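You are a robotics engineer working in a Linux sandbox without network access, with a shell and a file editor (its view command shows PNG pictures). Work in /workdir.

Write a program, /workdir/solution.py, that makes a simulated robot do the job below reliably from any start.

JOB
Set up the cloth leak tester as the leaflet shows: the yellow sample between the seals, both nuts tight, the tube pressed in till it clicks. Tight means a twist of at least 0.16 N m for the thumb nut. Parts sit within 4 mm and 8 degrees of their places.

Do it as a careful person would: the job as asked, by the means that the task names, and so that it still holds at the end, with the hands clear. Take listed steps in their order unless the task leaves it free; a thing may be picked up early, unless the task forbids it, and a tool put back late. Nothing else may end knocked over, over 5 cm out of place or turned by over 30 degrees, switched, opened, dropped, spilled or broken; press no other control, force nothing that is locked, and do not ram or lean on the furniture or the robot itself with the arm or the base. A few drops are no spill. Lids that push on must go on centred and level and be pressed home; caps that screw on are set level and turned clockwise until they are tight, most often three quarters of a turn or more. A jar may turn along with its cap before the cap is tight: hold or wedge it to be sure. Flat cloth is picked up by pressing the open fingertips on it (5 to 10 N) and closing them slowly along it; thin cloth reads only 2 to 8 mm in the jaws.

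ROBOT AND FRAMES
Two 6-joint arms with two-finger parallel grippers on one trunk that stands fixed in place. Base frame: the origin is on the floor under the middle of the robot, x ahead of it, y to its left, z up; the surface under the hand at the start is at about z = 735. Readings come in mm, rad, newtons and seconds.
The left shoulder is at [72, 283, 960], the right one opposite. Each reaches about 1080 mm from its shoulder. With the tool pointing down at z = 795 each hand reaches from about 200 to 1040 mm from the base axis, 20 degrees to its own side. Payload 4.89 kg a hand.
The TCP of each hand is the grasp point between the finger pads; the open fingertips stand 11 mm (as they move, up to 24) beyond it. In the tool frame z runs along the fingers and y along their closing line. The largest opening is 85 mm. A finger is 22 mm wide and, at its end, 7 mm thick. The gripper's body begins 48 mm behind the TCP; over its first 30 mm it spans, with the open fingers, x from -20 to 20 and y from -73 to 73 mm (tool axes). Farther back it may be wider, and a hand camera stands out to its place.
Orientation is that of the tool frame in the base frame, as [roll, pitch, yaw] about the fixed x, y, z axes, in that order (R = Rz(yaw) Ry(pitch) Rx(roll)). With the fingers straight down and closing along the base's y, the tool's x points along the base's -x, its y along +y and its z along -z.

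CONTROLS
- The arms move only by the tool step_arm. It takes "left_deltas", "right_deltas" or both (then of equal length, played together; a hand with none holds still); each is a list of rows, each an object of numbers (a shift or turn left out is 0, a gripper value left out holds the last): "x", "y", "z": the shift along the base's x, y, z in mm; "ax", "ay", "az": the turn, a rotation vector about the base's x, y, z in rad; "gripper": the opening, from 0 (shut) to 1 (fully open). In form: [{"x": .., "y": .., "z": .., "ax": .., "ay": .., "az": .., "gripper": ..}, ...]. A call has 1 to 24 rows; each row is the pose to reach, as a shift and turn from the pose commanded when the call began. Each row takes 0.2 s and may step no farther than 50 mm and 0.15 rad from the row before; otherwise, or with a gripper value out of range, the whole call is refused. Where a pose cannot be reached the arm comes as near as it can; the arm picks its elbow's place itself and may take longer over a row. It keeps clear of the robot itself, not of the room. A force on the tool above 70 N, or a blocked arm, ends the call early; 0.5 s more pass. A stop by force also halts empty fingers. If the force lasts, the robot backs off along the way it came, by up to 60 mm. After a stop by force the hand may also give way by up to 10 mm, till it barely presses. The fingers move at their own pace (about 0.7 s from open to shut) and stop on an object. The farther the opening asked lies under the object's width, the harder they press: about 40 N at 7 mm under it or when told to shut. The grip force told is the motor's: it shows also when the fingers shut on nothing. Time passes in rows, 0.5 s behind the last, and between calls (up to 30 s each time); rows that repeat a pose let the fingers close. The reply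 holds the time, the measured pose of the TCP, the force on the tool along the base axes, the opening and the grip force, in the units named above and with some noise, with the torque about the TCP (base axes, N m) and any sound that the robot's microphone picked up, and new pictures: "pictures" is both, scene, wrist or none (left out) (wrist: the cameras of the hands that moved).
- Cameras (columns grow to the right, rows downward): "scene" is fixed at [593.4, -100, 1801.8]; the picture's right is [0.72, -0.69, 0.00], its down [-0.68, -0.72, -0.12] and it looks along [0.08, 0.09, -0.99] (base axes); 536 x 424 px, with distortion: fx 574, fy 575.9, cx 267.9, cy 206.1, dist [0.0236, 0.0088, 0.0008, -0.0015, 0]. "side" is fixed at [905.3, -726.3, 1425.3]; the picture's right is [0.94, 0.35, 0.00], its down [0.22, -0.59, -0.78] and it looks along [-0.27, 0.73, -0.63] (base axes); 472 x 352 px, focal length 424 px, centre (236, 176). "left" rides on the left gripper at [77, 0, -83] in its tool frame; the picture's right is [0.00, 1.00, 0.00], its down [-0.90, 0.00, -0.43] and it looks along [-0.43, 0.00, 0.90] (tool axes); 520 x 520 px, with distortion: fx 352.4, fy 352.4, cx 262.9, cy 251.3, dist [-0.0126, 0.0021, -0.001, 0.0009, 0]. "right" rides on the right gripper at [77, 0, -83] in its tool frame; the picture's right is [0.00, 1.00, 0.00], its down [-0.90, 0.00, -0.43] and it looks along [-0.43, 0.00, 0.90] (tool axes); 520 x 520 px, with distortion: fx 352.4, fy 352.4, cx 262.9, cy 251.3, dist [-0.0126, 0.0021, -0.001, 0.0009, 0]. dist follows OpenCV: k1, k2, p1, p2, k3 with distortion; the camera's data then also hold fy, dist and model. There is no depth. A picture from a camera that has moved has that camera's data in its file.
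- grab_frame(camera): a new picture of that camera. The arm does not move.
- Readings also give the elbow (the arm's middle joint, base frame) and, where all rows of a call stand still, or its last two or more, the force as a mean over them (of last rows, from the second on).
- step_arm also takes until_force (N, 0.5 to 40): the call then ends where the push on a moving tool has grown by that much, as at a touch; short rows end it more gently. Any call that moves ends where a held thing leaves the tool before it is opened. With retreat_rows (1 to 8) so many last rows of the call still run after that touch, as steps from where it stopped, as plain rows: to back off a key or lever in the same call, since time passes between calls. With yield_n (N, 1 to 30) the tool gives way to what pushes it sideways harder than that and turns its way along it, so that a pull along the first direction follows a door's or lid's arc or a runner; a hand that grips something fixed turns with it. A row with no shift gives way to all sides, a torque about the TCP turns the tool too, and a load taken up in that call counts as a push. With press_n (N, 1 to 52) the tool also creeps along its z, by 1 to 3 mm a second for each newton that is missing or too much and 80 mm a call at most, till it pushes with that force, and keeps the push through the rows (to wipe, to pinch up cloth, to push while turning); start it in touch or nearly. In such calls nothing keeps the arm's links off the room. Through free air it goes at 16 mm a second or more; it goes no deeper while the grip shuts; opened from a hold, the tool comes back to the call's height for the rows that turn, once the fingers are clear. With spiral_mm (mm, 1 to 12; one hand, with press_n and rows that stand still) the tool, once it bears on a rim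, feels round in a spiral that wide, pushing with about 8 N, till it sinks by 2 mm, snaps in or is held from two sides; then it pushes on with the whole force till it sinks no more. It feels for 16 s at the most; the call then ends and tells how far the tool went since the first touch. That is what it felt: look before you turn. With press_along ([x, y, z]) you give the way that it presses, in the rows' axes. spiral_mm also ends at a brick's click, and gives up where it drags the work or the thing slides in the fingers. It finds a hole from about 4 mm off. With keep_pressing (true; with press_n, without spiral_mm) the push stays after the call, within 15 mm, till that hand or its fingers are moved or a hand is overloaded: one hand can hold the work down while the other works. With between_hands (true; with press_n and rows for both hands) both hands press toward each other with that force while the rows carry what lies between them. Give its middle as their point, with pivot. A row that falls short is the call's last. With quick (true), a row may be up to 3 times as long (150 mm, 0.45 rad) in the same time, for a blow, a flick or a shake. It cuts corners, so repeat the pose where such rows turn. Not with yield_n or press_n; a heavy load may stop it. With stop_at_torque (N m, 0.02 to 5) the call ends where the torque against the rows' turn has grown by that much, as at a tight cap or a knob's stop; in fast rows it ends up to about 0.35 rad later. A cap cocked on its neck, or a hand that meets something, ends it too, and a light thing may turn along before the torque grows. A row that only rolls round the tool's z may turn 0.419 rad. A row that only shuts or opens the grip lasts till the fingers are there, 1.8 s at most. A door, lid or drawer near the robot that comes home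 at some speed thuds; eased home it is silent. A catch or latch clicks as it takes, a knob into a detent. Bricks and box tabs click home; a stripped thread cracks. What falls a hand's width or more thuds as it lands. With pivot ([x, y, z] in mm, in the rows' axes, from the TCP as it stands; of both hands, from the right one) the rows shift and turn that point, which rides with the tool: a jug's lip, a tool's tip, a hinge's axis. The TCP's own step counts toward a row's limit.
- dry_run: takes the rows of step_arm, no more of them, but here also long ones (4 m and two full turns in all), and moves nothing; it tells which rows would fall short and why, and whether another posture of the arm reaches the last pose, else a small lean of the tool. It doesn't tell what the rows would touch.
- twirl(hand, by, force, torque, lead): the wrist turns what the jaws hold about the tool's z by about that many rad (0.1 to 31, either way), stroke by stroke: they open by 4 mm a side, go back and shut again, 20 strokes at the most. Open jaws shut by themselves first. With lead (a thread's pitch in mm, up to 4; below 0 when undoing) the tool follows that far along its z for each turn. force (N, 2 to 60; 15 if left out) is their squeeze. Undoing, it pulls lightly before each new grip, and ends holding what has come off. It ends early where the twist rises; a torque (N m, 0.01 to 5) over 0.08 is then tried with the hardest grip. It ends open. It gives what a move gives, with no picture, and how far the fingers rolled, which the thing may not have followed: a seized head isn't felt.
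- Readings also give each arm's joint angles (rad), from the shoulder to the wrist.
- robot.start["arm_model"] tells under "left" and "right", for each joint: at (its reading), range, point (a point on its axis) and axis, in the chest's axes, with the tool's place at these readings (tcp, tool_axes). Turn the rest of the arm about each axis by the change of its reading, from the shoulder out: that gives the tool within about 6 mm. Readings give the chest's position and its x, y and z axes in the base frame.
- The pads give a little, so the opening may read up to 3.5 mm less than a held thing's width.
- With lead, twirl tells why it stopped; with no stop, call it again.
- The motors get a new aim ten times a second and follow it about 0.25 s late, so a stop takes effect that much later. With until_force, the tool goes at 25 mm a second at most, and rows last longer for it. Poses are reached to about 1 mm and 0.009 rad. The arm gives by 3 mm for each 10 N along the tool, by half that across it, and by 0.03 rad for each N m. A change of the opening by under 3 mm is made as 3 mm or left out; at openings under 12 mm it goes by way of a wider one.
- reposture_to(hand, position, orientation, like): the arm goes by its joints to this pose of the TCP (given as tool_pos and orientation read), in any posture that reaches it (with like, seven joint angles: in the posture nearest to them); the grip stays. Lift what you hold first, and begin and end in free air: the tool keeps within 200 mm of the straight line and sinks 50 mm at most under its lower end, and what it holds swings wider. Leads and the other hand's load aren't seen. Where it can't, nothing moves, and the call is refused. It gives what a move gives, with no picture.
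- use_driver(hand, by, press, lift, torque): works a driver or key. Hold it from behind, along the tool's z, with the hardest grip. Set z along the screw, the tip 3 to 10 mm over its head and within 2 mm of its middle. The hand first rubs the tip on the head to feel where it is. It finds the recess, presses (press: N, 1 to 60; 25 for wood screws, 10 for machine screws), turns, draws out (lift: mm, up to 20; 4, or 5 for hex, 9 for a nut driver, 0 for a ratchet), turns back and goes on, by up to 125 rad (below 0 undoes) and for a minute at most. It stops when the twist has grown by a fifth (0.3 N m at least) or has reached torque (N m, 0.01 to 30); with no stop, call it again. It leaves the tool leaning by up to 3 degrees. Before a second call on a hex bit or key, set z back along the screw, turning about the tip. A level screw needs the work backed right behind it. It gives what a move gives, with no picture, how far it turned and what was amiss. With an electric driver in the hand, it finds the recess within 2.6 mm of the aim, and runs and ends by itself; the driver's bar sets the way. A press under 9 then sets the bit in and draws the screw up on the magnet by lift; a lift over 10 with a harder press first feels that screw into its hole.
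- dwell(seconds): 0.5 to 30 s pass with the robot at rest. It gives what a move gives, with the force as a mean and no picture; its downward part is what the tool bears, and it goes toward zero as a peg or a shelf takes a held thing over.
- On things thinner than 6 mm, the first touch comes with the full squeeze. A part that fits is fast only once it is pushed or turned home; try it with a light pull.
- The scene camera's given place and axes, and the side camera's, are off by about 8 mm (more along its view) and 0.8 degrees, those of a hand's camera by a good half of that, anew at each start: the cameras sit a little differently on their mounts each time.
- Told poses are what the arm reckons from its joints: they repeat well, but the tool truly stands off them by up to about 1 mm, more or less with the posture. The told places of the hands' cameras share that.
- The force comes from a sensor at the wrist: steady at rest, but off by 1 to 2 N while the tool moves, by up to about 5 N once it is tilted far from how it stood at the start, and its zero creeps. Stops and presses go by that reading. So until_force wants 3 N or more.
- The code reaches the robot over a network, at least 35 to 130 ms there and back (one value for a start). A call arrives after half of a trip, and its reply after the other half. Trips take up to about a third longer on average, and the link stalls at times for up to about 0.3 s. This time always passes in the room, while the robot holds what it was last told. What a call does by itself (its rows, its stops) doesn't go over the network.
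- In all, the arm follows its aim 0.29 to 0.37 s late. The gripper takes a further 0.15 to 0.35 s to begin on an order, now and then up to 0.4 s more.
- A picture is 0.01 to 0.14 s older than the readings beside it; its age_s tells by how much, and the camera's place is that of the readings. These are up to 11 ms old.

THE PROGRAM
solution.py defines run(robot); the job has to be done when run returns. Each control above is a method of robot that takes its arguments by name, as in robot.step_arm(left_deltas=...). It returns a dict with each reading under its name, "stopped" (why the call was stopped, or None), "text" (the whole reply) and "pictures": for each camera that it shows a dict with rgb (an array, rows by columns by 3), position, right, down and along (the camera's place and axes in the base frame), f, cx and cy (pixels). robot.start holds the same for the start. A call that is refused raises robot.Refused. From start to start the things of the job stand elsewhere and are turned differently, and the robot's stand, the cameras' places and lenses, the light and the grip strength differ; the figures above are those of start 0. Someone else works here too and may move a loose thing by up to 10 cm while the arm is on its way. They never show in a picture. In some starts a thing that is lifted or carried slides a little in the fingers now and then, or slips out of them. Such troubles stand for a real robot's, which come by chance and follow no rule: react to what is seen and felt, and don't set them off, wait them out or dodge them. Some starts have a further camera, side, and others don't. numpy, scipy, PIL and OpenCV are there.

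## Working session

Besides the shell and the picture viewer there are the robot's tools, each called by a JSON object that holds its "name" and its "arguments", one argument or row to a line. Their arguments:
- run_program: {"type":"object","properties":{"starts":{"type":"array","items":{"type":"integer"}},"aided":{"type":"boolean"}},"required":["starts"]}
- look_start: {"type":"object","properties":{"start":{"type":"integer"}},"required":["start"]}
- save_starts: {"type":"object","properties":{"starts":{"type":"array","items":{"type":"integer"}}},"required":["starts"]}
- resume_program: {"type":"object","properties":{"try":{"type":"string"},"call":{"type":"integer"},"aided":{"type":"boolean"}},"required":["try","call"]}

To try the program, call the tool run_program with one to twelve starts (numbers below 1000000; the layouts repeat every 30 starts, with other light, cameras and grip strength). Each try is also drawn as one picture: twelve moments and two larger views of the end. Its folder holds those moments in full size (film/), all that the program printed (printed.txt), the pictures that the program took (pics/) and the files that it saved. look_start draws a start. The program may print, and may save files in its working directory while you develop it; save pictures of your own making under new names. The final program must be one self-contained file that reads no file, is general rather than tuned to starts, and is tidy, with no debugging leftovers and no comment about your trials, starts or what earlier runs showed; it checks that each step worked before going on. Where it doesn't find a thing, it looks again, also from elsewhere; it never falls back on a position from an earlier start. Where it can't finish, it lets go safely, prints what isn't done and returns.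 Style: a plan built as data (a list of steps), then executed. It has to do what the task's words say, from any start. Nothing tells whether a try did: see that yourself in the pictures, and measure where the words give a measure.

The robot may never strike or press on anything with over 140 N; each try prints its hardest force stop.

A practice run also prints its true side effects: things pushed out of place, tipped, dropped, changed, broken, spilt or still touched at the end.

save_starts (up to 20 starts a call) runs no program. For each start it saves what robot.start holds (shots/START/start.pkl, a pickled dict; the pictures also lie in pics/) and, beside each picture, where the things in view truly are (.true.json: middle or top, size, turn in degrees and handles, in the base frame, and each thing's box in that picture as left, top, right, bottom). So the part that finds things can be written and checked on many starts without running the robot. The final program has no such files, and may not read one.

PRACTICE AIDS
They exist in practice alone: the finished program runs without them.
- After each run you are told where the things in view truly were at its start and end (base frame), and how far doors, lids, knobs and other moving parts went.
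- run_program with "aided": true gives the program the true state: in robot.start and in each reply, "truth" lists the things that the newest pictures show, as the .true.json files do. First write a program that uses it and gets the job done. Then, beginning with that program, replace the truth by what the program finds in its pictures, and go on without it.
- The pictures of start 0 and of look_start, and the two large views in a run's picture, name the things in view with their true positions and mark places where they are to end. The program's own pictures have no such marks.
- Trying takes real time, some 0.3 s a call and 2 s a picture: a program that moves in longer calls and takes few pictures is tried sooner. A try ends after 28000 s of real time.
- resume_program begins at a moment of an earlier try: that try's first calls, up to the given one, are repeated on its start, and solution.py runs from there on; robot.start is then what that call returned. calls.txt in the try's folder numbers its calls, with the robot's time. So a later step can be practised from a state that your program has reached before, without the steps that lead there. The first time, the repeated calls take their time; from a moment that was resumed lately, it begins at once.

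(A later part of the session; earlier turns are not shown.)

```bash
cd /workdir && cat src/80_run.py
```

```text
ATTEMPTS = 10
EASY = 1.3              # up to this cost of a way, the other arm is not asked
PITCH = 1.25            # of the rods' thread
TIGHT = 0.27            # N m to which the nuts are turned; the job asks for 0.16
PUSHES = (22, 36, 50)   # N with which the tube is pressed, until it clicks
STRAIGHT_DOWN = [0, 0, -1]


class Job:
    """Carries out the plan with one arm at a time, while the other one is parked out of the way."""

    def __init__(self, robot):
        self.robot, self.world = robot, World()
        self.arm, self.idle = Arm(robot, "right", self.world), Arm(robot, "left", self.world)
        self.seated = {}    # the step that put each part in, and how far above its seat it is

    # ---- the two arms

    def calibrate_camera(self, views, side=0):
        """Finds how the camera of the arm at work sits, from these views of the base and some closer ones."""
        world, base = self.world, self.world.base
        sides = (0, 0.45), (PI / 2, 0), (0, -0.45), (-PI / 2, 0), (3, 0)
        close = self.pictures([(base.middle - 20 * Z, 280, side + yaw, tilt) for yaw, tilt in sides])
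        world.things["base"] = calibrate(base, views + close, self.arm.mount, world.others("base"))
        self.arm.is_calibrated = True

    def swap(self):
        """Parks the arm at work and brings in the other one."""
        self.arm.travel(PARKED, FULL_OPENING)
        self.arm, self.idle = self.idle, self.arm
        if not self.arm.is_calibrated:
            try:
                self.calibrate_camera(self.pictures([(self.world.base.middle, 420, yaw, 0) for yaw in (0, PI / 2)]))
            except Trouble:
                self.swap()
                self.idle.is_fit = False
                raise

    def choose(self, plan):
        """The way that the plan gives for the arm at work; or for the other one, if it does much better."""
        way = plan(self.arm)
        if not way or way.cost > EASY and self.idle.is_fit:
            other = plan(self.idle)
            if other and (not way or other.cost < way.cost - 0.5):
                self.swap()
                return other
        return way

    # ---- finding things

    def pictures(self, outlooks):
        """Views of targets, each from a distance and a side; those that cannot be taken are left out."""
        views, ahead = [], turn_of(self.world.board[:3, :3])[2] + PI / 2
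        for target, distance, yaw, tilt in outlooks:
            with suppress(NoWay):
                self.arm.travel(self.arm.outlook(target, distance, pointing(ahead + yaw, tilt)), FULL_OPENING)
                views.append(self.arm.look())
        if not views:
            raise Trouble("the camera cannot be brought to look there")
        return views

    def survey(self, number):
        """Views of the whole table, from other places each time."""
        spot = self.world.spot
        if self.arm.side != "right":
            self.swap()
        if number % 2 == 0:
            return self.pictures([(spot(x, 0), 480, 0, 0.1 * number) for x in (-360, -120, 120, 360)])
        places = [(x, -90) for x in (450, 225, 0, -225, -450)] + [(x, 130) for x in (-450, -225, 0, 225, 450)]
        return self.pictures([(spot(x, y), 350, number * PI / 2, 0) for x, y in places])

    def get_bearings(self, attempt):
        """Finds the board, the way the hand camera sits, and the parts."""
        world = self.world
        scenes = [View(self.robot.start["pictures"]["scene"])]
        if attempt:
            self.arm.travel(TUCKED)
            scenes.append(View(self.robot.grab_frame(camera="scene")["pictures"]["scene"]))
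        world.board[:] = find_board(scenes, BOARD_TOP)
        self.idle.travel(PARKED)
        views = self.survey(attempt)
        base = world.search("base", BASE, views, world.spot(0, 20), 60)
        if not base or base.match < MAYBE:
            raise Trouble("the tester's base was not found")
        world.things["base"] = base
        self.calibrate_camera(views, attempt)
        world.board[:] = world.base.pose @ inverse(BASE_ON_BOARD)
        for step in sorted(PUTS.values(), key=lambda step: -step.shape.half.prod()):
            thing = world.find(step.part, step.shape, views)
            if thing:
                world.things[step.part] = thing

    def take_stock(self):
        """Looks again for the parts that are missing or in doubt, so that none is left in the hand's way unknown."""
        for step in PUTS.values():
            thing = self.world.things.get(step.part)
            if thing and thing.match < SURE + 0.08:
                self.world.lose(thing)
        for step in PUTS.values():
            if step.part not in self.world.things:
                with suppress(Trouble):
                    self.persist(lambda attempt: self.locate(step), 1)

    def look_closely(self, step, around, radius, side):
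        """The best guess at a part near a point, seen from three sides. It may be caught on the way to its seat."""
        world = self.world
        around = np.r_[around[:2], world.ground(around[None], step.part)[0] + 15]
        sides = (0, 0.2), (1.9, 0), (-1.9, 0)
        views = self.pictures([(around, 200 + radius, side + yaw, tilt) for yaw, tilt in sides])
        guesses = [world.find(step.part, step.shape, views, around, radius)]
        if step.host in world.things and norm(self.seat(step)[:2, 3] - around[:2]) < radius:
            thing, others = Thing(step.part, step.shape, self.seat(step)), world.others(step.part)
            caught = seek(thing, views, grid(span(3, 1), span(3, 1), np.arange(step.depth + 6)), SEATED, others)
            guesses.append(world.refine(caught, views))
        return best_of(guesses)

    def leads(self, step):
        """Places where a part may be, each with a radius: where it was last, then what shows all over the table."""
        if step.part in self.world.lost:
            yield self.world.lost[step.part], 130
        shun = []
        for number in range(3):
            views = self.survey(number)
            for _ in range(2):
                guess = self.world.find(step.part, step.shape, views, shun=shun)
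                if not guess:
                    break
                shun.append(guess.middle)
                yield guess.middle, 50

    def locate(self, step):
        """Follows the leads until one of them is convincing; the more have failed, the less it takes."""
        best = None
        for number, (place, radius) in enumerate(self.leads(step)):
            best = best_of([best, self.look_closely(step, place, radius, number)])
            if best and best.match > max(GOOD - 0.04 * number, SURE):
                break
        if not best or best.match < SURE:
            raise Trouble(f"the {step.part} is nowhere to be seen")
        self.world.things[step.part] = best

    def follow(self, name, view):
        """Brings a part and its neighbours up to date from a picture; any of them may have been moved."""
        world = self.world
        old = world.things[name]
        thing = world.refine(old, [view])
        if thing.match < GOOD:
            thing = best_of([thing, world.find(name, old.shape, [view], old.middle, 120)])
        if thing.match < SURE:
            world.lose(old)
            raise Trouble(f"the {name} is not where it was")
        world.things[name] = thing
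        for other in world.others(name):
            if other.name not in ("base", *self.seated) and norm(other.middle - thing.middle) < 200:
                if fit(other, [view], RESTING, world.others(other.name)).match < SURE:
                    moved = world.search(other.name, other.shape, [view], thing.middle, 90)
                    if moved and moved.match > GOOD and norm(moved.middle - other.middle) < 120:
                        world.things[other.name] = moved

    # ---- the tester as it grows

    def seat(self, step):
        return self.world.things[step.host].pose @ frame(step.seat)

    def height(self, step, thing):
        """How far the part is above its seat, and how far it is off to the side or out of true there."""
        pose = inverse(self.seat(step)) @ thing.pose
        middle = carry(pose, [thing.shape.middle])[0] - thing.shape.middle
        return middle[2], norm(middle[:2]) + 40 * thing.at(pose).tilt

    def place_tester(self, base):
        self.world.things["base"] = base
        for part, (step, height) in self.seated.items():
            self.world.things[part].pose = self.seat(step) @ frame(height * Z)

    def sight_host(self, step, view):
        """Brings the tester up to date from a picture, so that the seat is known as this view has it."""
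        world, arm = self.world, self.arm
        for name in dict.fromkeys(["base", step.host]):
            others = [other for other in world.others(name) if other.name != step.part]
            others += [arm.held if arm.load else world.things[step.part]]
            seen = fit(world.things[name], [view], STANDING, others, reaches=(3, 2.5, 2, 2))
            if seen.match > SURE and name == "base":
                self.place_tester(seen)
            elif seen.match > SURE:
                world.things[name] = seen

    def review(self, target):
        """Views of a point on the tester from three sides. The tester is sought if it is not where it was."""
        views = self.pictures([(target, 220, yaw, 0.2) for yaw in (0, 1.9, -1.9)])
        base, others = self.world.base, self.world.others("base")
        seen = seek(base, views, grid(span(5, 0.5), span(5, 0.5), [0]), STANDING, others)
        if seen.match < SURE:
            shifts, turns = grid(span(110, 1.5), span(110, 1.5), [0]), grid([0], [0], span(0.4, 0.04))
            seen = seek(base, views, shifts, (3, 3, 0.3, 0.0005, 0.0005, 0.05), others, turns=turns)
        if seen.match > SURE:
            self.place_tester(seen)
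        return views

    def sight_seated(self, step, views):
        """The part as it shows at its seat, or a little above it."""
        thing = Thing(step.part, step.shape, self.seat(step))
        shifts = grid([0], [0], np.arange(-1, max(step.slack, 3) + 1, 0.5))
        return seek(thing, views, shifts, SEATED, self.world.others(step.part), reaches=(3, 2.5, 2, 2))

    def is_seated(self, step, thing):
        height, offset = self.height(step, thing)
        return -3 < height < step.slack and offset < 4

    def verify(self, step):
        """Looks whether the part sits where it should; from elsewhere too, if the first look leaves doubt."""
        view = self.arm.look()
        self.sight_host(step, view)
        thing = self.sight_seated(step, [view])
        if thing.match < SURE + 0.08 or not self.is_seated(step, thing):
            thing = self.sight_seated(step, self.review(thing.middle))
        if thing.match < SURE - 0.05 or not self.is_seated(step, thing):
            self.seated.pop(step.part, None)
            self.world.lose(thing)
            raise Trouble(f"the {step.part} does not sit where it should")
        height = self.height(step, thing)[0] if step.slack > 4 else 0
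        self.seated[step.part] = step, height
        self.world.things[step.part] = thing.at(self.seat(step) @ frame(height * Z))

    # ---- handling

    def plan_pick(self, step):
        """The way to take the part: for its seat, or else for a rest from which it can be taken anew."""
        world, thing = self.world, self.world.things[step.part]
        aims = [(alike(step.shape, self.seat(step)), step.rise)]
        tilts = [0] + [tilt for tilt in sorted(step.shape.fallen) if 0.5 < tilt < thing.tilt - 0.5]
        aims += [(world.free_rests(thing, rest), 40) for rest in world.rests(step.shape, tilts, 1)]
        for goals, rise in aims:
            way = self.choose(lambda arm: plan_grasp(arm, thing, goals, rise))
            if way:
                return way
        world.lose(thing)
        raise Trouble(f"there is no way to take the {step.part}")

    def approach(self, step):
        """Brings the hand over the part, and after it if it is not where it was. Gives the way down to it."""
        way = self.plan_pick(step)
        for _ in range(5):
            self.arm.travel(way.lane[-1], FULL_OPENING)
            self.follow(step.part, self.arm.look())
            way = self.plan_pick(step)
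            distance, angle = apart(self.arm.pose, way.lane[-1])
            if distance < 12 and angle < 0.15:
                return way
        raise Trouble(f"the {step.part} does not stay in one place")

    def pick_up(self, step):
        way = self.approach(step)
        world, arm, tool = self.world, self.arm, inverse(way.pose) @ way.lane[0]
        if arm.play(through([arm.pose, *way.lane[::-1]], 4.5), way.opening, until_force=8):
            raise Trouble(f"the fingers met something on their way to the {step.part}")
        thing = Thing(step.part, step.shape, way.pose)
        thing = fit(thing, [arm.look()], (2, 2, 0.6, 0.004, 0.004, 0.03), world.others(step.part))
        if thing.match < SURE - 0.1:
            raise Trouble(f"the {step.part} is not between the fingers")
        if apart(arm.pose, thing.pose @ tool)[0] > 0.7:
            arm.glide(thing.pose @ tool, 2)
        offset = (inverse(thing.pose @ tool) @ arm.pose)[:3, 3] * (1, 0, 1)
        arm.rest(step.shape.grip[0] - step.shape.squeeze)
        if abs(arm.read("width") - step.shape.held_width) > 4.5 or not arm.is_gripping:
            raise Trouble(f"the fingers did not get the {step.part}")
        arm.load = thing.at(inverse(tool @ frame(offset)))
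        if arm.play(through([arm.pose, shifted(arm.pose, LIFT * Z)], 8)):
            raise Trouble(f"the {step.part} did not come along")
        self.sight_load(arm.look())

    def sight_load(self, view):
        """Brings the pose of the part in the fingers up to date, if the picture shows it well enough."""
        arm, shape = self.arm, self.arm.load.shape
        widths = arm.read("width") - np.array([1, 0.2, 1.8]) if shape.squash else [shape.grip[0]]
        squashes = [np.diag([1, width / shape.grip[0], 1, 1]) for width in widths]
        shapes = [arm.held.at(arm.held.pose @ squash) for squash in squashes]
        axes, others = arm.pose[:3, :3], self.world.others(arm.load.name)
        guesses = [fit(held, [view], GRIPPED, others, axes, (3, 2.5, 2, 2)) for held in shapes]
        if best_of(guesses).match < GOOD:
            pivot = arm.pose @ frame((fingertip(arm.opening) - 8) * Z)
            swings = pivot @ spun(Y, span(0.6, 0.05)) @ inverse(pivot)
            shifts = grid(span(16, 0.8), [0], span(16, 0.8)) @ axes.T
            scores = np.array([scan(arm.held.at(swung), [view], shifts) for swung in swings @ shapes[0].pose])
            swing, shift = np.unravel_index(scores.argmax(), scores.shape)
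            slid = [fit(held.at(shifted(swings[swing] @ held.pose, shifts[shift])), [view], SLID, others, axes)
                    for held in shapes]
            guesses = slid if best_of(slid).match > best_of(guesses).match + 0.08 else guesses
        best = best_of(guesses)
        if best.match > SURE - 0.1:
            arm.load = best.at(inverse(arm.pose) @ best.pose @ inverse(squashes[guesses.index(best)]))

    def lower(self, gap, slow_from=0):
        """Goes straight down from `gap` above a seat until the part touches; slowly where it is likely to."""
        heights = [gap]
        while heights[-1] > -6 or len(heights) < 3:
            heights.append(heights[-1] - (1.2 if heights[-1] < 7 or heights[-1] > slow_from else 4))
        self.arm.play(shifted(self.arm.pose, np.outer(np.array(heights[1:]) - gap, Z)), until_force=6)

    def insert(self, step, way):
        """Lines the part up over its seat and feels it down, round about where it is caught on an edge.

        Tells whether it got there; if not, the part is over its seat again.
        """
        arm, turn_in_seat = self.arm, inverse(self.seat(step)) @ way.pose
        view = arm.look()
        self.sight_load(view)
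        self.sight_host(step, view)
        start = shifted(self.seat(step) @ turn_in_seat @ inverse(arm.load.pose), (step.depth + 3) * Z)
        distance, angle = apart(shifted(way.lane[0], (step.depth + 3) * Z), start)
        if distance > 5 or angle > 0.06:
            return False
        arm.glide(start, 4)
        for attempt in range(4):
            self.lower(self.height(step, arm.held)[0], step.depth - 18)
            if not -2 < self.height(step, arm.held)[0] < step.slack - 0.5:
                self.sight_load(arm.look())
            if self.height(step, arm.held)[0] < step.slack - 0.5:
                return True
            if self.height(step, arm.held)[1] > 5 or attempt == 3:
                break
            arm.rest(press_n=9, spiral_mm=2 + attempt, press_along=STRAIGHT_DOWN)
        arm.rise(way.lane[-1][2, 3] - arm.pose[2, 3])
        return False

    def deliver(self, step):
        """Takes the part in the fingers to its seat and lets it go there. Tells whether that worked."""
        arm = self.arm
        for _ in range(4):
            way = best_way(arm, arm.load, alike(step.shape, self.seat(step)), inverse(arm.load.pose), step.rise)
            if not way:
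                break
            arm.convey(way.lane[-1])
            if self.insert(step, way):
                self.let_go(way)
                return True
        return False

    def let_go(self, way):
        arm = self.arm
        self.world.things[arm.load.name], arm.load = arm.held, None
        arm.rest(way.opening)
        if arm.rise(way.lane[-1][2, 3] - way.lane[0][2, 3]):
            raise Trouble("the hand did not come free")

    def set_down(self):
        """Puts the part in the fingers down on a free place of the board."""
        arm = self.arm
        way = plan_rest(arm)
        if not way:
            raise Trouble(f"there is no place to put the {arm.load.name} down")
        arm.convey(way.lane[-1])
        self.lower(arm.pose[2, 3] - way.lane[0][2, 3])
        self.let_go(way)

    # ---- the steps

    def put(self, step):
        """Brings the part to its seat, by way of other places and holds where that is needed."""
        self.world.sounds.clear()
        for _ in range(4):
            if not self.arm.load:
                if step.part not in self.world.things:
                    self.locate(step)
                if self.is_seated(step, self.world.things[step.part]):
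                    return self.verify(step)
                self.pick_up(step)
            if self.deliver(step):
                return self.verify(step)
            self.set_down()
            self.review(self.seat(step)[:3, 3])
        raise Trouble(f"no hold on the {step.part} gets it to its seat")

    def tighten(self, step):
        """Runs the nut down its rod until it takes the twist, looking after each go how far it has come."""
        nut, hold = self.world.things[step.part], holds(step.shape)[0]
        way = self.choose(lambda arm: best_way(arm, nut, alike(nut.shape, nut.pose), hold.tool, 22))
        if not way:
            raise Trouble(f"the hand cannot get over the {step.part}")
        arm, loose, stopped = self.arm, replace(step, slack=step.depth), None
        arm.travel(way.lane[-1], way.opening)
        for _ in range(7):
            view = arm.look()
            self.sight_host(step, view)
            nut = self.sight_seated(loose, [view])
            height = self.height(step, nut)[0] if nut.match > SURE else self.seated[step.part][1]
            self.seated[step.part] = step, height
            if stopped:
                break
            centred = self.seat(step)[:3, 3] + (max(height, 0) + hold.tool[2, 3]) * Z
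            upright = frame(centred, swing(arm.pose[:3, 2], -Z) @ arm.pose[:3, :3])
            if arm.play(through([arm.pose, upright], 3), until_force=8):
                raise Trouble(f"the fingers met something on their way to the {step.part}")
            angle = float(2 * PI * np.clip(height / PITCH + 1, 1, 4.9))
            stopped = arm.command("twirl", hand=arm.side, by=angle, force=15, torque=TIGHT, lead=PITCH)["stopped"]
        arm.rise(40)
        if not stopped or "twist" not in stopped or height > step.slack:
            raise Trouble(f"the {step.part} did not come tight")
        self.verify(step)

    def press(self, step):
        """Presses on the tube's rim with the fingertips, harder each time, until it clicks."""
        world, tube = self.world, self.world.things[step.part]
        way = self.choose(lambda arm: plan_press(arm, tube))
        if not way:
            raise Trouble(f"the hand cannot get over the {step.part}")
        arm, touch, rim = self.arm, way.lane[0], [step.shape.height * Z]
        arm.travel(way.lane[-1], way.opening)
        seen = fit(tube, [arm.look()], (1, 1, 0.5, 0.02, 0.02, 0.01), world.others(step.part))
        if seen.match > SURE:
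            touch = shifted(touch, (carry(seen.pose, rim) - carry(way.pose, rim))[0])
        arm.glide(shifted(touch, 4 * Z), 4)
        if not arm.play(through([arm.pose, shifted(touch, -5 * Z)], 1), until_force=5):
            raise Trouble(f"the fingers missed the {step.part}")
        for push in PUSHES:
            if not self.has_clicked():
                arm.rest(rows=8, press_n=push, press_along=STRAIGHT_DOWN)
        arm.rise(35)
        arm.rest(FULL_OPENING)
        if not self.has_clicked():
            raise Trouble(f"the {step.part} did not click")
        self.verify(step)

    def has_clicked(self):
        return any("snap" in sound or "click" in sound for sound in self.world.sounds)

    def carry_out(self, step):
        if step.action != "put" and step.part not in self.seated:
            self.put(PUTS[step.part])
        getattr(self, step.action)(step)

    def recover(self):
        """Gets the hand up and clear, with its part if it still has it."""
        arm = self.arm
        arm.rest(None if arm.load else arm.opening + 12)
        if arm.pose[2, 3] < self.world.board[2, 3] + 330:
            arm.rise(30 if arm.load else 125)

    def persist(self, action, attempts=ATTEMPTS):
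        """Tries an action until it works, with the hand brought clear after each failure."""
        for attempt in range(attempts):
            try:
                return action(attempt)
            except Trouble as trouble:
                print(f"{trouble}; {'trying again' if attempt < attempts - 1 else 'leaving it at that'}")
                with suppress(Trouble):
                    self.recover()
        raise Trouble("too many attempts have failed")

    def withdraw(self):
        """Puts down what is still in the fingers and takes the hand away from the work."""
        if self.arm.load:
            self.set_down()
        self.arm.travel(TUCKED, FULL_OPENING)


def run(robot):
    job, left = Job(robot), list(PLAN)
    try:
        job.persist(job.get_bearings)
        job.take_stock()
        while left:
            job.persist(lambda attempt: job.carry_out(left[0]))
            left.pop(0)
    except Trouble:
        print("Not done:", ", ".join(f"{step.action} the {step.part}" for step in left))
    try:
        job.persist(lambda attempt: job.withdraw(), 3)
    except Trouble:
        print("Not done: taking the hand clear")
```

```bash
cd /workdir && cat harness.py dev_solution.py inject_solution.py edit.py build.py lg.sh; cat t23.py; cp core.py solution.py; ls runs | tail -20
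```

```text
"""dev logging around the robot"""
import sys, pickle, re, time, json, traceback
import numpy as np
import core
from core import *
np.set_printoptions(suppress=True,linewidth=220,precision=2)
DROP={}; SEED=0
LOG=None; T0=time.time()
def log(*a):
    global LOG
    if LOG is None: LOG=open('log.txt','a')
    print(*a,file=LOG,flush=True)
STD=('t:','left_','right_','chest','right joints allow','left joints allow','stopped')
def short(t):
    return re.sub(r'; the commanded pose.*','',t).replace('stopped in ','').replace(' (right hand)','').replace('the force on the tool changed by as much as was asked','force')
class Spy:
    def __init__(s,robot):
        s.r=robot; s.start=robot.start; s.Refused=robot.Refused; s.last=robot.start; s.n=0; s.job=None; s.truth=robot.start.get('truth')
    def meddle(s,name,k):
        '''practice only: opens the fingers part way through a carry'''
        arm=s.job.arm
        if not arm.load: s.left=None; return
        if name!='step_arm' or len(k)>1: return
        if s.__dict__.get('left') is None:
            rng=s.__dict__.setdefault('rng',np.random.default_rng(int(s.start['pictures']['scene']['rgb'].sum())+SEED))
            seen=s.__dict__.setdefault('seen',set()); n=arm.load.name
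            p=DROP.get(n.split()[0],DROP.get('*',0)) if n not in seen else 0; seen.add(n)
            s.left=rng.uniform(40,340) if rng.random()<p else 1e9
        rows=k[arm.side+'_deltas']; P=np.array([[0,0,0]]+[[r[a] for a in 'xyz'] for r in rows]); gone=np.cumsum(norm(np.diff(P,axis=0)))
        if gone[-1]>s.left:
            i=int(np.searchsorted(gone,s.left)); del rows[i+2:]
            for r in rows[max(i-1,0):]: r['gripper']=min(arm.load.shape.grip[0]+12,85)/85
            rows+=[dict(rows[-1])]*min(2,24-len(rows))
            log('   DROP',arm.load.name,'at',board_xyz(s.job,arm.held.middle+P[min(i+1,len(P)-1)]))
        s.left-=gone[-1]
    def __getattr__(s,name):
        fn=getattr(s.r,name)
        def call(**k):
            s.n+=1
            if DROP: s.meddle(name,k)
            try: rep=fn(**k)
            except s.r.Refused as e:
                log(s.n,name,'REFUSED',e); raise
            if rep.get('truth'): s.truth=rep['truth']
            if 'right_tool_pos' not in rep: log(s.n,name); return rep
            h='left' if 'left_deltas' in k or k.get('hand')=='left' else 'right'
            p0=np.array(s.last[h+'_tool_pos']); p=np.array(rep[h+'_tool_pos'])
            rows=k.get(h+'_deltas'); opt={a:b for a,b in k.items() if 'deltas' not in a}
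            d=np.array([rows[-1][a] for a in 'xyz']) if rows else np.zeros(3)
            g=rows[-1].get('gripper') if rows else None
            extra=' | '.join(l for l in rep['text'].split('\n') if l and not l.startswith(STD+('stops so','hardest')))
            log(f"{s.n}{'L' if h=='left' else ''} t{rep['t']:.0f} w{time.time()-T0:.0f}",name if name!='step_arm' else f'{len(rows or [])}r',opt or '','' if g is None else f'g{g*85:.0f}','d',d.round(1),'err',(p-p0-d).round(1),'z',p[2],'F',np.array(rep[h+'_wrist_force']),'w',rep[h+'_width'],rep[h+'_grasp_force'],('STOP '+short(rep['stopped'])) if rep['stopped'] else '',extra[:400])
            s.last=rep
            return rep
        return call
def board_xyz(job,p): return carry(inverse(job.world.board),[p])[0].round(1)
def wrap(cls,name,after):
    old=getattr(cls,name)
    def new(*a,**k):
        r=old(*a,**k); after(r,*a,**k); return r
    setattr(cls,name,new)
def install(robot):
    spy=Spy(robot); shots=[]
    def looked(v,arm):
        shots.append(1)
        pickle.dump(dict(pic=v.picture,pose=arm.pose,opening=arm.opening,mount=arm.mount.copy(),side=arm.side,mounts={a.side:(a.mount.copy(),a.is_calibrated) for a in (spy.job.arm,spy.job.idle)},lost=dict(arm.world.lost),board=arm.world.board.copy(),
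            things={n:t.pose.copy() for n,t in arm.world.things.items() if t},load=arm.load and (arm.load.name,arm.load.pose.copy()),truth=spy.truth,seated={n:(PLAN.index(x[0]) if x[0] in PLAN else None,x[1]) for n,x in spy.job.seated.items()}),open(f'v{spy.n:03d}.pkl','wb'))
    wrap(Arm,'look',looked)
    oldfit=core.fit; depth=[0]
    def fit_(thing,views,doubt,*a,**k):
        r=oldfit(thing,views,doubt,*a,**k)
        caller=sys._getframe(1).f_code.co_name
        if caller in('<listcomp>','<genexpr>','seek'): caller=sys._getframe(2).f_code.co_name
        if caller not in('seek','refine','calibrate','follow','<listcomp>'):
            Rt=spy.job.arm.pose[:3,:3]
            log(f'   fit[{caller}]',thing.name,'%.2f'%r.match,'tool d',((r.middle-thing.middle)@Rt).round(2),'deg',np.degrees(turn_of(r.pose[:3,:3]@thing.pose[:3,:3].T)@Rt).round(1))
        return r
    core.fit=fit_
    for name in ('carry_out','locate','set_down','recover','look_closely','swap','survey','review'):
        def deco(old,name):
            def new(self,*a,**k):
                log('=====' if name=='carry_out' else '  --',name,*[getattr(x,'action','')+' '+x.part for x in a if hasattr(x,'part')]); return old(self,*a,**k)
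            return new
        setattr(Job,name,deco(getattr(Job,name),name))
    wrap(Job,'get_bearings',lambda r,j,*a:log('board',j.world.board[:3,3],'mount',j.arm.mount[:3,3],' '.join(f'{n}:{t.match:.2f}' for n,t in j.world.things.items())))
    wrap(Job,'calibrate_camera',lambda r,j,*a:log('   calibrated',j.arm.side,j.arm.mount[:3,3],np.degrees(turn_of(j.arm.mount[:3,:3])),j.world.base.pose[:3,3]))
    wrap(Job,'plan_pick',lambda r,j,st:log('   pick',j.arm.side,'cost %.1f'%r.cost,'hand tilt %.0f'%np.degrees(angle_between(r.lane[0][:3,2],-Z)),'hold tilt %.0f'%np.degrees(angle_between(r.lane[0][:3,2],-r.pose[:3,2]))) if r.cost>0.9 else 0)
    wrap(Job,'follow',lambda r,j,n,v:log('   follow',n,'%.2f'%j.world.things[n].match,board_xyz(j,j.world.things[n].middle),'tilt %.0f'%np.degrees(j.world.things[n].tilt)))
    wrap(Job,'look_closely',lambda r,*a:log('   found',r and '%.2f %s tilt %.0f'%(r.match,board_xyz(a[0],r.middle),np.degrees(r.tilt))))
    wrap(Job,'sight_seated',lambda r,j,s,v:log('   seated',s.part,'%.2f'%r.match,np.round(j.height(s,r),1)))
    wrap(Job,'lower',lambda r,j,*a:log('   lowered to',(inverse(j.world.base.pose)@j.arm.held.pose)[:3,3]))
    oldinit=Job.__init__
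    def init(self,robot): oldinit(self,robot); spy.job=self
    Job.__init__=init
    def say(*a): print(f't{spy.last["t"]:.0f}',*a); log('!!!',*a)
    core.print=say
    return spy

def restore(robot,path):
    """a job with the state saved at a look"""
    spy=install(robot); job=spy.job=Job(spy); d=pickle.load(open(path,'rb')); W=job.world
    if d.get('side')=='left': job.arm,job.idle=job.idle,job.arm
    for a in (job.arm,job.idle):
        if 'mounts' in d: a.mount[:],a.is_calibrated=d['mounts'][a.side]
    W.lost=d.get('lost',{}); job.arm.is_calibrated=True
    W.board[:]=d['board']; job.arm.mount[:]=d['mount']; shapes={s.part:s.shape for s in PLAN}; shapes['base']=BASE
    for n,p in d['things'].items(): W.things[n]=Thing(n,shapes[n],p)
    job.seated={n:(PLAN[x[0]],x[1]) for n,x in d.get('seated',{}).items()}
    if d['load']: job.arm.load=Thing(d['load'][0],shapes[d['load'][0]],d['load'][1])
    return job
def resume(robot,run,call):
    import devutil
    if 'arm_model' not in robot.start:
        s=devutil.start(int(run.split('start')[1])); robot.start['arm_model']=s['arm_model']; robot.start.setdefault('chest position',s['chest position'])
    return restore(robot,f'/workdir/runs/{run}/v{call:03d}.pkl')
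import sys; sys.path.insert(0,'/workdir')
import core, harness
def run(robot):
    core.run(harness.install(robot))
import sys; sys.path.insert(0,'/workdir')
import core, harness
harness.DROP.update({'*':0.55,'well':0.3,'clamp':0.3})
def run(robot):
    core.run(harness.install(robot))
def sub(path,a,b):
    path='/workdir/src/'+path
    s=open(path).read(); assert s.count(a)==1,(path,a,s.count(a)); open(path,'w').write(s.replace(a,b))
def between(path,a,b,new):
    """replace from the start of a up to the start of b"""
    path='/workdir/src/'+path
    s=open(path).read(); assert s.count(a)==1,(path,a,s.count(a)); i=s.index(a); j=s.index(b,i+1) if b else len(s)
    open(path,'w').write(s[:i]+new+s[j:])
import glob,sys
src=''.join(open(f).read() for f in sorted(glob.glob('/workdir/src/[0-9]*.py')))
open('/workdir/core.py','w').write(src.rstrip('\n')+'\n')
#!/bin/bash
# lg.sh run from-pattern to-pattern
sed -n "/$2/,/$3/p" runs/$1/log.txt | grep -E '=====|spiral|STOP|!!!|seated [a-z]|lowered|follow|heard|twirl|  -- (sw|set|rev|sur)|found|DROP|pick |fit.pick' | grep -v "===== carry" | sed -E 's/ w[0-9]+ / /; s/\{[^}]*\}//; s/ d \[[^]]*\]//; s/F \[[^]]*\]//; s/; trying again//; s/ +/ /g' | cut -c1-${4:-120}
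from t21 import *
import time
def load_fit(shape,pose,tool,view,others,mode):
    held=Thing('tube',shape,pose); axes=tool[:3,:3]
    g=[fit(held,[view],GRIPPED,others,axes,(3,2.5,2,2))]
    pivot=tool@frame((fingertip(25)-8)*Z)
    def sweep(held,angles,reach,step):
        swings=pivot@spun(Y,angles)@inverse(pivot)
        shifts=grid(span(reach,step),[0],span(reach,step))@axes.T
        scores=np.array([scan(held.at(s),[view],shifts) for s in swings@held.pose])
        a,b=np.unravel_index(scores.argmax(),scores.shape); return held.at(shifted(swings[a]@held.pose,shifts[b]))
    if mode[2] or g[0].match<GOOD:
        g.append(fit(sweep(held,span(.08,.008),6.4,.4),[view],GRIPPED,others,axes,(3,2.5,2,2)))
    if g[0].match<GOOD:
        g.append(fit(sweep(held,span(.6,.05),16,.8),[view],SLID,others,axes))
    far=lambda t:norm(carry(t.pose,shape.hull)-carry(pose,shape.hull)).max()
    return max(g,key=lambda t:t.match-mode[0]*far(t)-mode[1]*(t is not g[0]))
rng=np.random.default_rng(0); res={}
for name,v,tool,pose,others in cases:
    if name in('01533/v283','01551/v272','01551/v269','339'): continue
    others=[o for o in others if o.name!='tube']
    top=carry(pose,[150*Z])[0]; P=frame(top,tool[:3,:3])
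    ps=[P@spun(Y,s)@inverse(P)@pose for s in span(.09,.002)]
    ref=ps[int(np.argmax([agreement(Thing('t',FOOT,p),[v],others) for p in ps]))]
    ref=fit(Thing('t',T2,ref),[v],GRIPPED,others,tool[:3,:3],(2,1.5,1.5)).pose
    out=[]
    for sw,sl in ((0,0),(.05,0),(-.05,0),(0,3),(.02,-5)):
        p=shifted(P@spun(Y,sw)@inverse(P)@ref,ref[:3,2]*sl)
        for key,(S,m) in dict(a=(T2,(.008,.0,0)),b=(T2,(.008,.0,1))).items():
            g=load_fit(S,p,tool,v,others,m); e=carry(inverse(ref),[g.pose[:3,3]])[0]
            res.setdefault(key,[]).append((sw,sl,norm(e[:2]),abs(e[2]),g.match))
    print(name,' '.join(k+':'+','.join('%.1f/%.1f'%(x[2],x[3]) for x in r[-5:])+' m%.2f'%r[-5][4] for k,r in res.items()),flush=True)
for k,r in res.items():
    r=np.array(r).reshape(-1,5,5); print(k,'within 1mm',(r[...,2]<1).mean(0),'z within 2',(r[...,3]<2).mean(0))
014_start59
015_start33
015_start39
015_start46
015_start48
015_start51
015_start55
016_start33
017_start63
017_start64
017_start66
017_start72
017_start77
017_start85
018_start100
018_start104
018_start107
018_start110
019_start63
019_start66
```

```bash
cd /workdir && cat t21.py t18.py t11.py fake.py devutil.py
```

```text
from pics_util import *
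import ov,pickle,sys
from plot import plot
class Clear(Shape):
    def hides(self,points,eye,skin=.4): return np.zeros(len(points),bool)
def clear(edges): return Clear(TUBE.solids,edges,TUBE.flanks,TUBE.paint)
T2=clear(TUBE.edges)
FOOT=Clear(TUBE.solids,[arc(r,0) for r in (12.4,9.7)],(),TUBE.paint)
cases=[(n,View(pic_,b,m,t,Thing('f',Shape(s),t)),t,p,[Thing(a,ov.SH[a],q) for a,q in oth]) for n,pic_,b,m,t,s,p,oth in pickle.load(open('v/tubecases.pkl','rb'))]
if __name__=='__main__':
    A=span(0.12,0.003); ims=[]
    for (name,v,tool,pose,others) in cases:
        top=carry(pose,[150*Z])[0]; P=frame(top,tool[:3,:3])
        ps=[P@spun(Y,s)@inverse(P)@pose for s in A]
        ims.append(plot(np.degrees(A),[[agreement(Thing('t',S,p),[v],others) for p in ps] for S in (TUBE,T2,FOOT)]+[[scan(Thing('t',FOOT,p),[v],np.zeros((1,3)))[0] for p in ps]],name))
    ov.sheet(ims,6)
from pics_util import *
import ov,pickle
run='018_start100'
W,mount,vs=bearings(run); pickle.dump((W,mount),open('v/w100.pkl','wb'))
print(W.base.pose[:3,3],mount[:3,3])
t=W.find('tube',TUBE,vs[:4]); print('survey',t.match,t.middle,np.degrees(t.tilt))
build(W,'tube'); W.things['tube']=t
ims=[]
for n in (287,290,293,300,302):
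    v=view(run,n,W.board,mount)
    r=W.refine(t,[v]); print(n,'%.2f'%r.match,r.middle,np.degrees(r.tilt),'hand tilt',np.degrees(angle_between(v.tool[:3,2],-Z)))
    if r.match<GOOD:
        f=W.find('tube',TUBE,[v],t.middle,120)
        if f: print('    find','%.2f'%f.match,f.middle,np.degrees(f.tilt))
        r=best_of([r,f])
    t=r; ims.append(ov.overlay(v,[t],1.0,str(n)))
ov.sheet(ims,3)
import sys,glob,time
from t9 import *
import devutil
for run in sys.argv[1:]:
    views,W,d=survey(run); st=int(run.split('start')[1]); tr=devutil.truth(st); t0=time.time()
    W.things={'base':W.things['base']}; out=''
    c=np.array([x['centre'] for x in tr if 'centre' in x])
    for step in sorted(PUTS.values(), key=lambda step: -step.shape.half.prod()):
        t=W.find(step.part,step.shape,views)
        if t:
            W.things[step.part]=t; e=norm(c-t.middle).min()
            out+=f' {step.part}:{t.match:.2f}'+(f'(off {e:.0f} at {carry(inverse(W.board),[t.middle])[0].round()})' if e>3 else '')
        else: out+=f' {step.part}:NONE'
    print(run,out,'%.0fs'%(time.time()-t0),flush=True)
"""kinematic dry run of the whole job with true poses"""
import sys,time,core
from core import *
import t6, devutil as D
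class Fake:
    class Refused(Exception): pass
    def __init__(s,i):
        s.start=D.start(i); s.rep=dict(s.start); s.rep.update(text='',stopped=None); s.t=0; s.job=None; s.maxstep=0; s.carried=[]
    def step_arm(s,**k):
        h='left' if 'left_deltas' in k else 'right'; rows=k[h+'_deltas']; r=s.rep=dict(s.rep); r['stopped']=None; r['text']=''
        arm=next(a for a in (s.job.arm,s.job.idle) if a.side==h)
        P=np.array([[0]*6]+[[w[a] for a in('x','y','z','ax','ay','az')] for w in rows])
        if norm(np.diff(P[:,:3],axis=0)).max()>50 or max(norm(turn_of(turn(b)@turn(a).T)) for a,b in zip(P[:-1,3:],P[1:,3:]))>.15: raise s.Refused('step')
        pose=frame(arm.pose[:3,3]+P[-1,:3],turn(P[-1,3:])@arm.pose[:3,:3]); s.t+=.2*len(rows)+.6
        if k.get('until_force') in(5,6): pose[2,3]+=6; r['stopped']='force'
        if k.get('press_n',0)>20: r['text']='heard: snap'
        r[h+'_tool_pos']=pose[:3,3]; r[h+'_orientation']=Rotation.from_matrix(pose[:3,:3]).as_euler('xyz')
        j,ok=arm.linkage.joints(pose[None]); r[h+'_joint angles']=np.insert(j[0],2,0)
        if not ok[0]: print('  beyond limits',j.round(2))
        if 'gripper' in rows[-1]:
            g=rows[-1]['gripper']*85; sh=s.shape; grip=sh and abs(g-(sh.grip[0]-sh.squeeze))<.01
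            r[h+'_width']=sh.held_width if grip else g; r[h+'_grasp_force']=30 if grip else 0
        return r
    def twirl(s,**k): s.rep=dict(s.rep,stopped='twist'); return s.rep
def dry(i,hook=None):
    f=Fake(i); f.shape=None; J=f.job=Job(f); W=t6.world(i); J.world.board[:]=W.board; J.world.things=W.things; J.arm.is_calibrated=True
    J.idle.travel(PARKED); n=[len(J.survey(k)) for k in (0,1)]
    J.calibrate_camera([]); out=[]
    if hook: hook(J)
    for s in PLAN:
        if s.part not in W.things or s.host not in W.things: continue
        f.shape=s.shape; t=f.t
        try: J.carry_out(s)
        except Trouble as e: print(' ',i,s.part,e); break
        out.append(J.arm.side[0])
    J.withdraw(); print(i,n,''.join(out),'t%.0f'%f.t,f.cal,flush=True)
Arm.look=lambda s:1
def _fit(t,*a,**k): t=t.at(t.pose); t.match=.9; return t
core.fit=_fit; core.seek=_fit
def _cal(base,views,*a): _cal.n.append(len(views)); return base
_cal.n=Fake.cal=[]; core.calibrate=_cal
Job.follow=Job.sight_load=Job.sight_host=lambda *a:None
if __name__=='__main__':
    for i in map(int,sys.argv[1:]): _cal.n.clear(); dry(i)
import pickle, json, glob, numpy as np
def start(i): return pickle.load(open(f'/workdir/shots/{i%30}/start.pkl','rb'))
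def truth(i):
    th={}
    for f in glob.glob(f'/workdir/shots/{i%30}/pics/*.true.json'):
        for t in json.load(open(f))['things']: th[(t['name'],tuple(t.get('centre',[])))]=t
    return list(th.values())
def board(i):
    th=truth(i); w=[t for t in th if t['name']=='well plate'][0]; c=[t for t in th if t['name']=='clamp plate'][0]
    return (np.array(w['centre'][:2])+np.array(c['centre'][:2]))/2, np.radians(w['yaw'])
```

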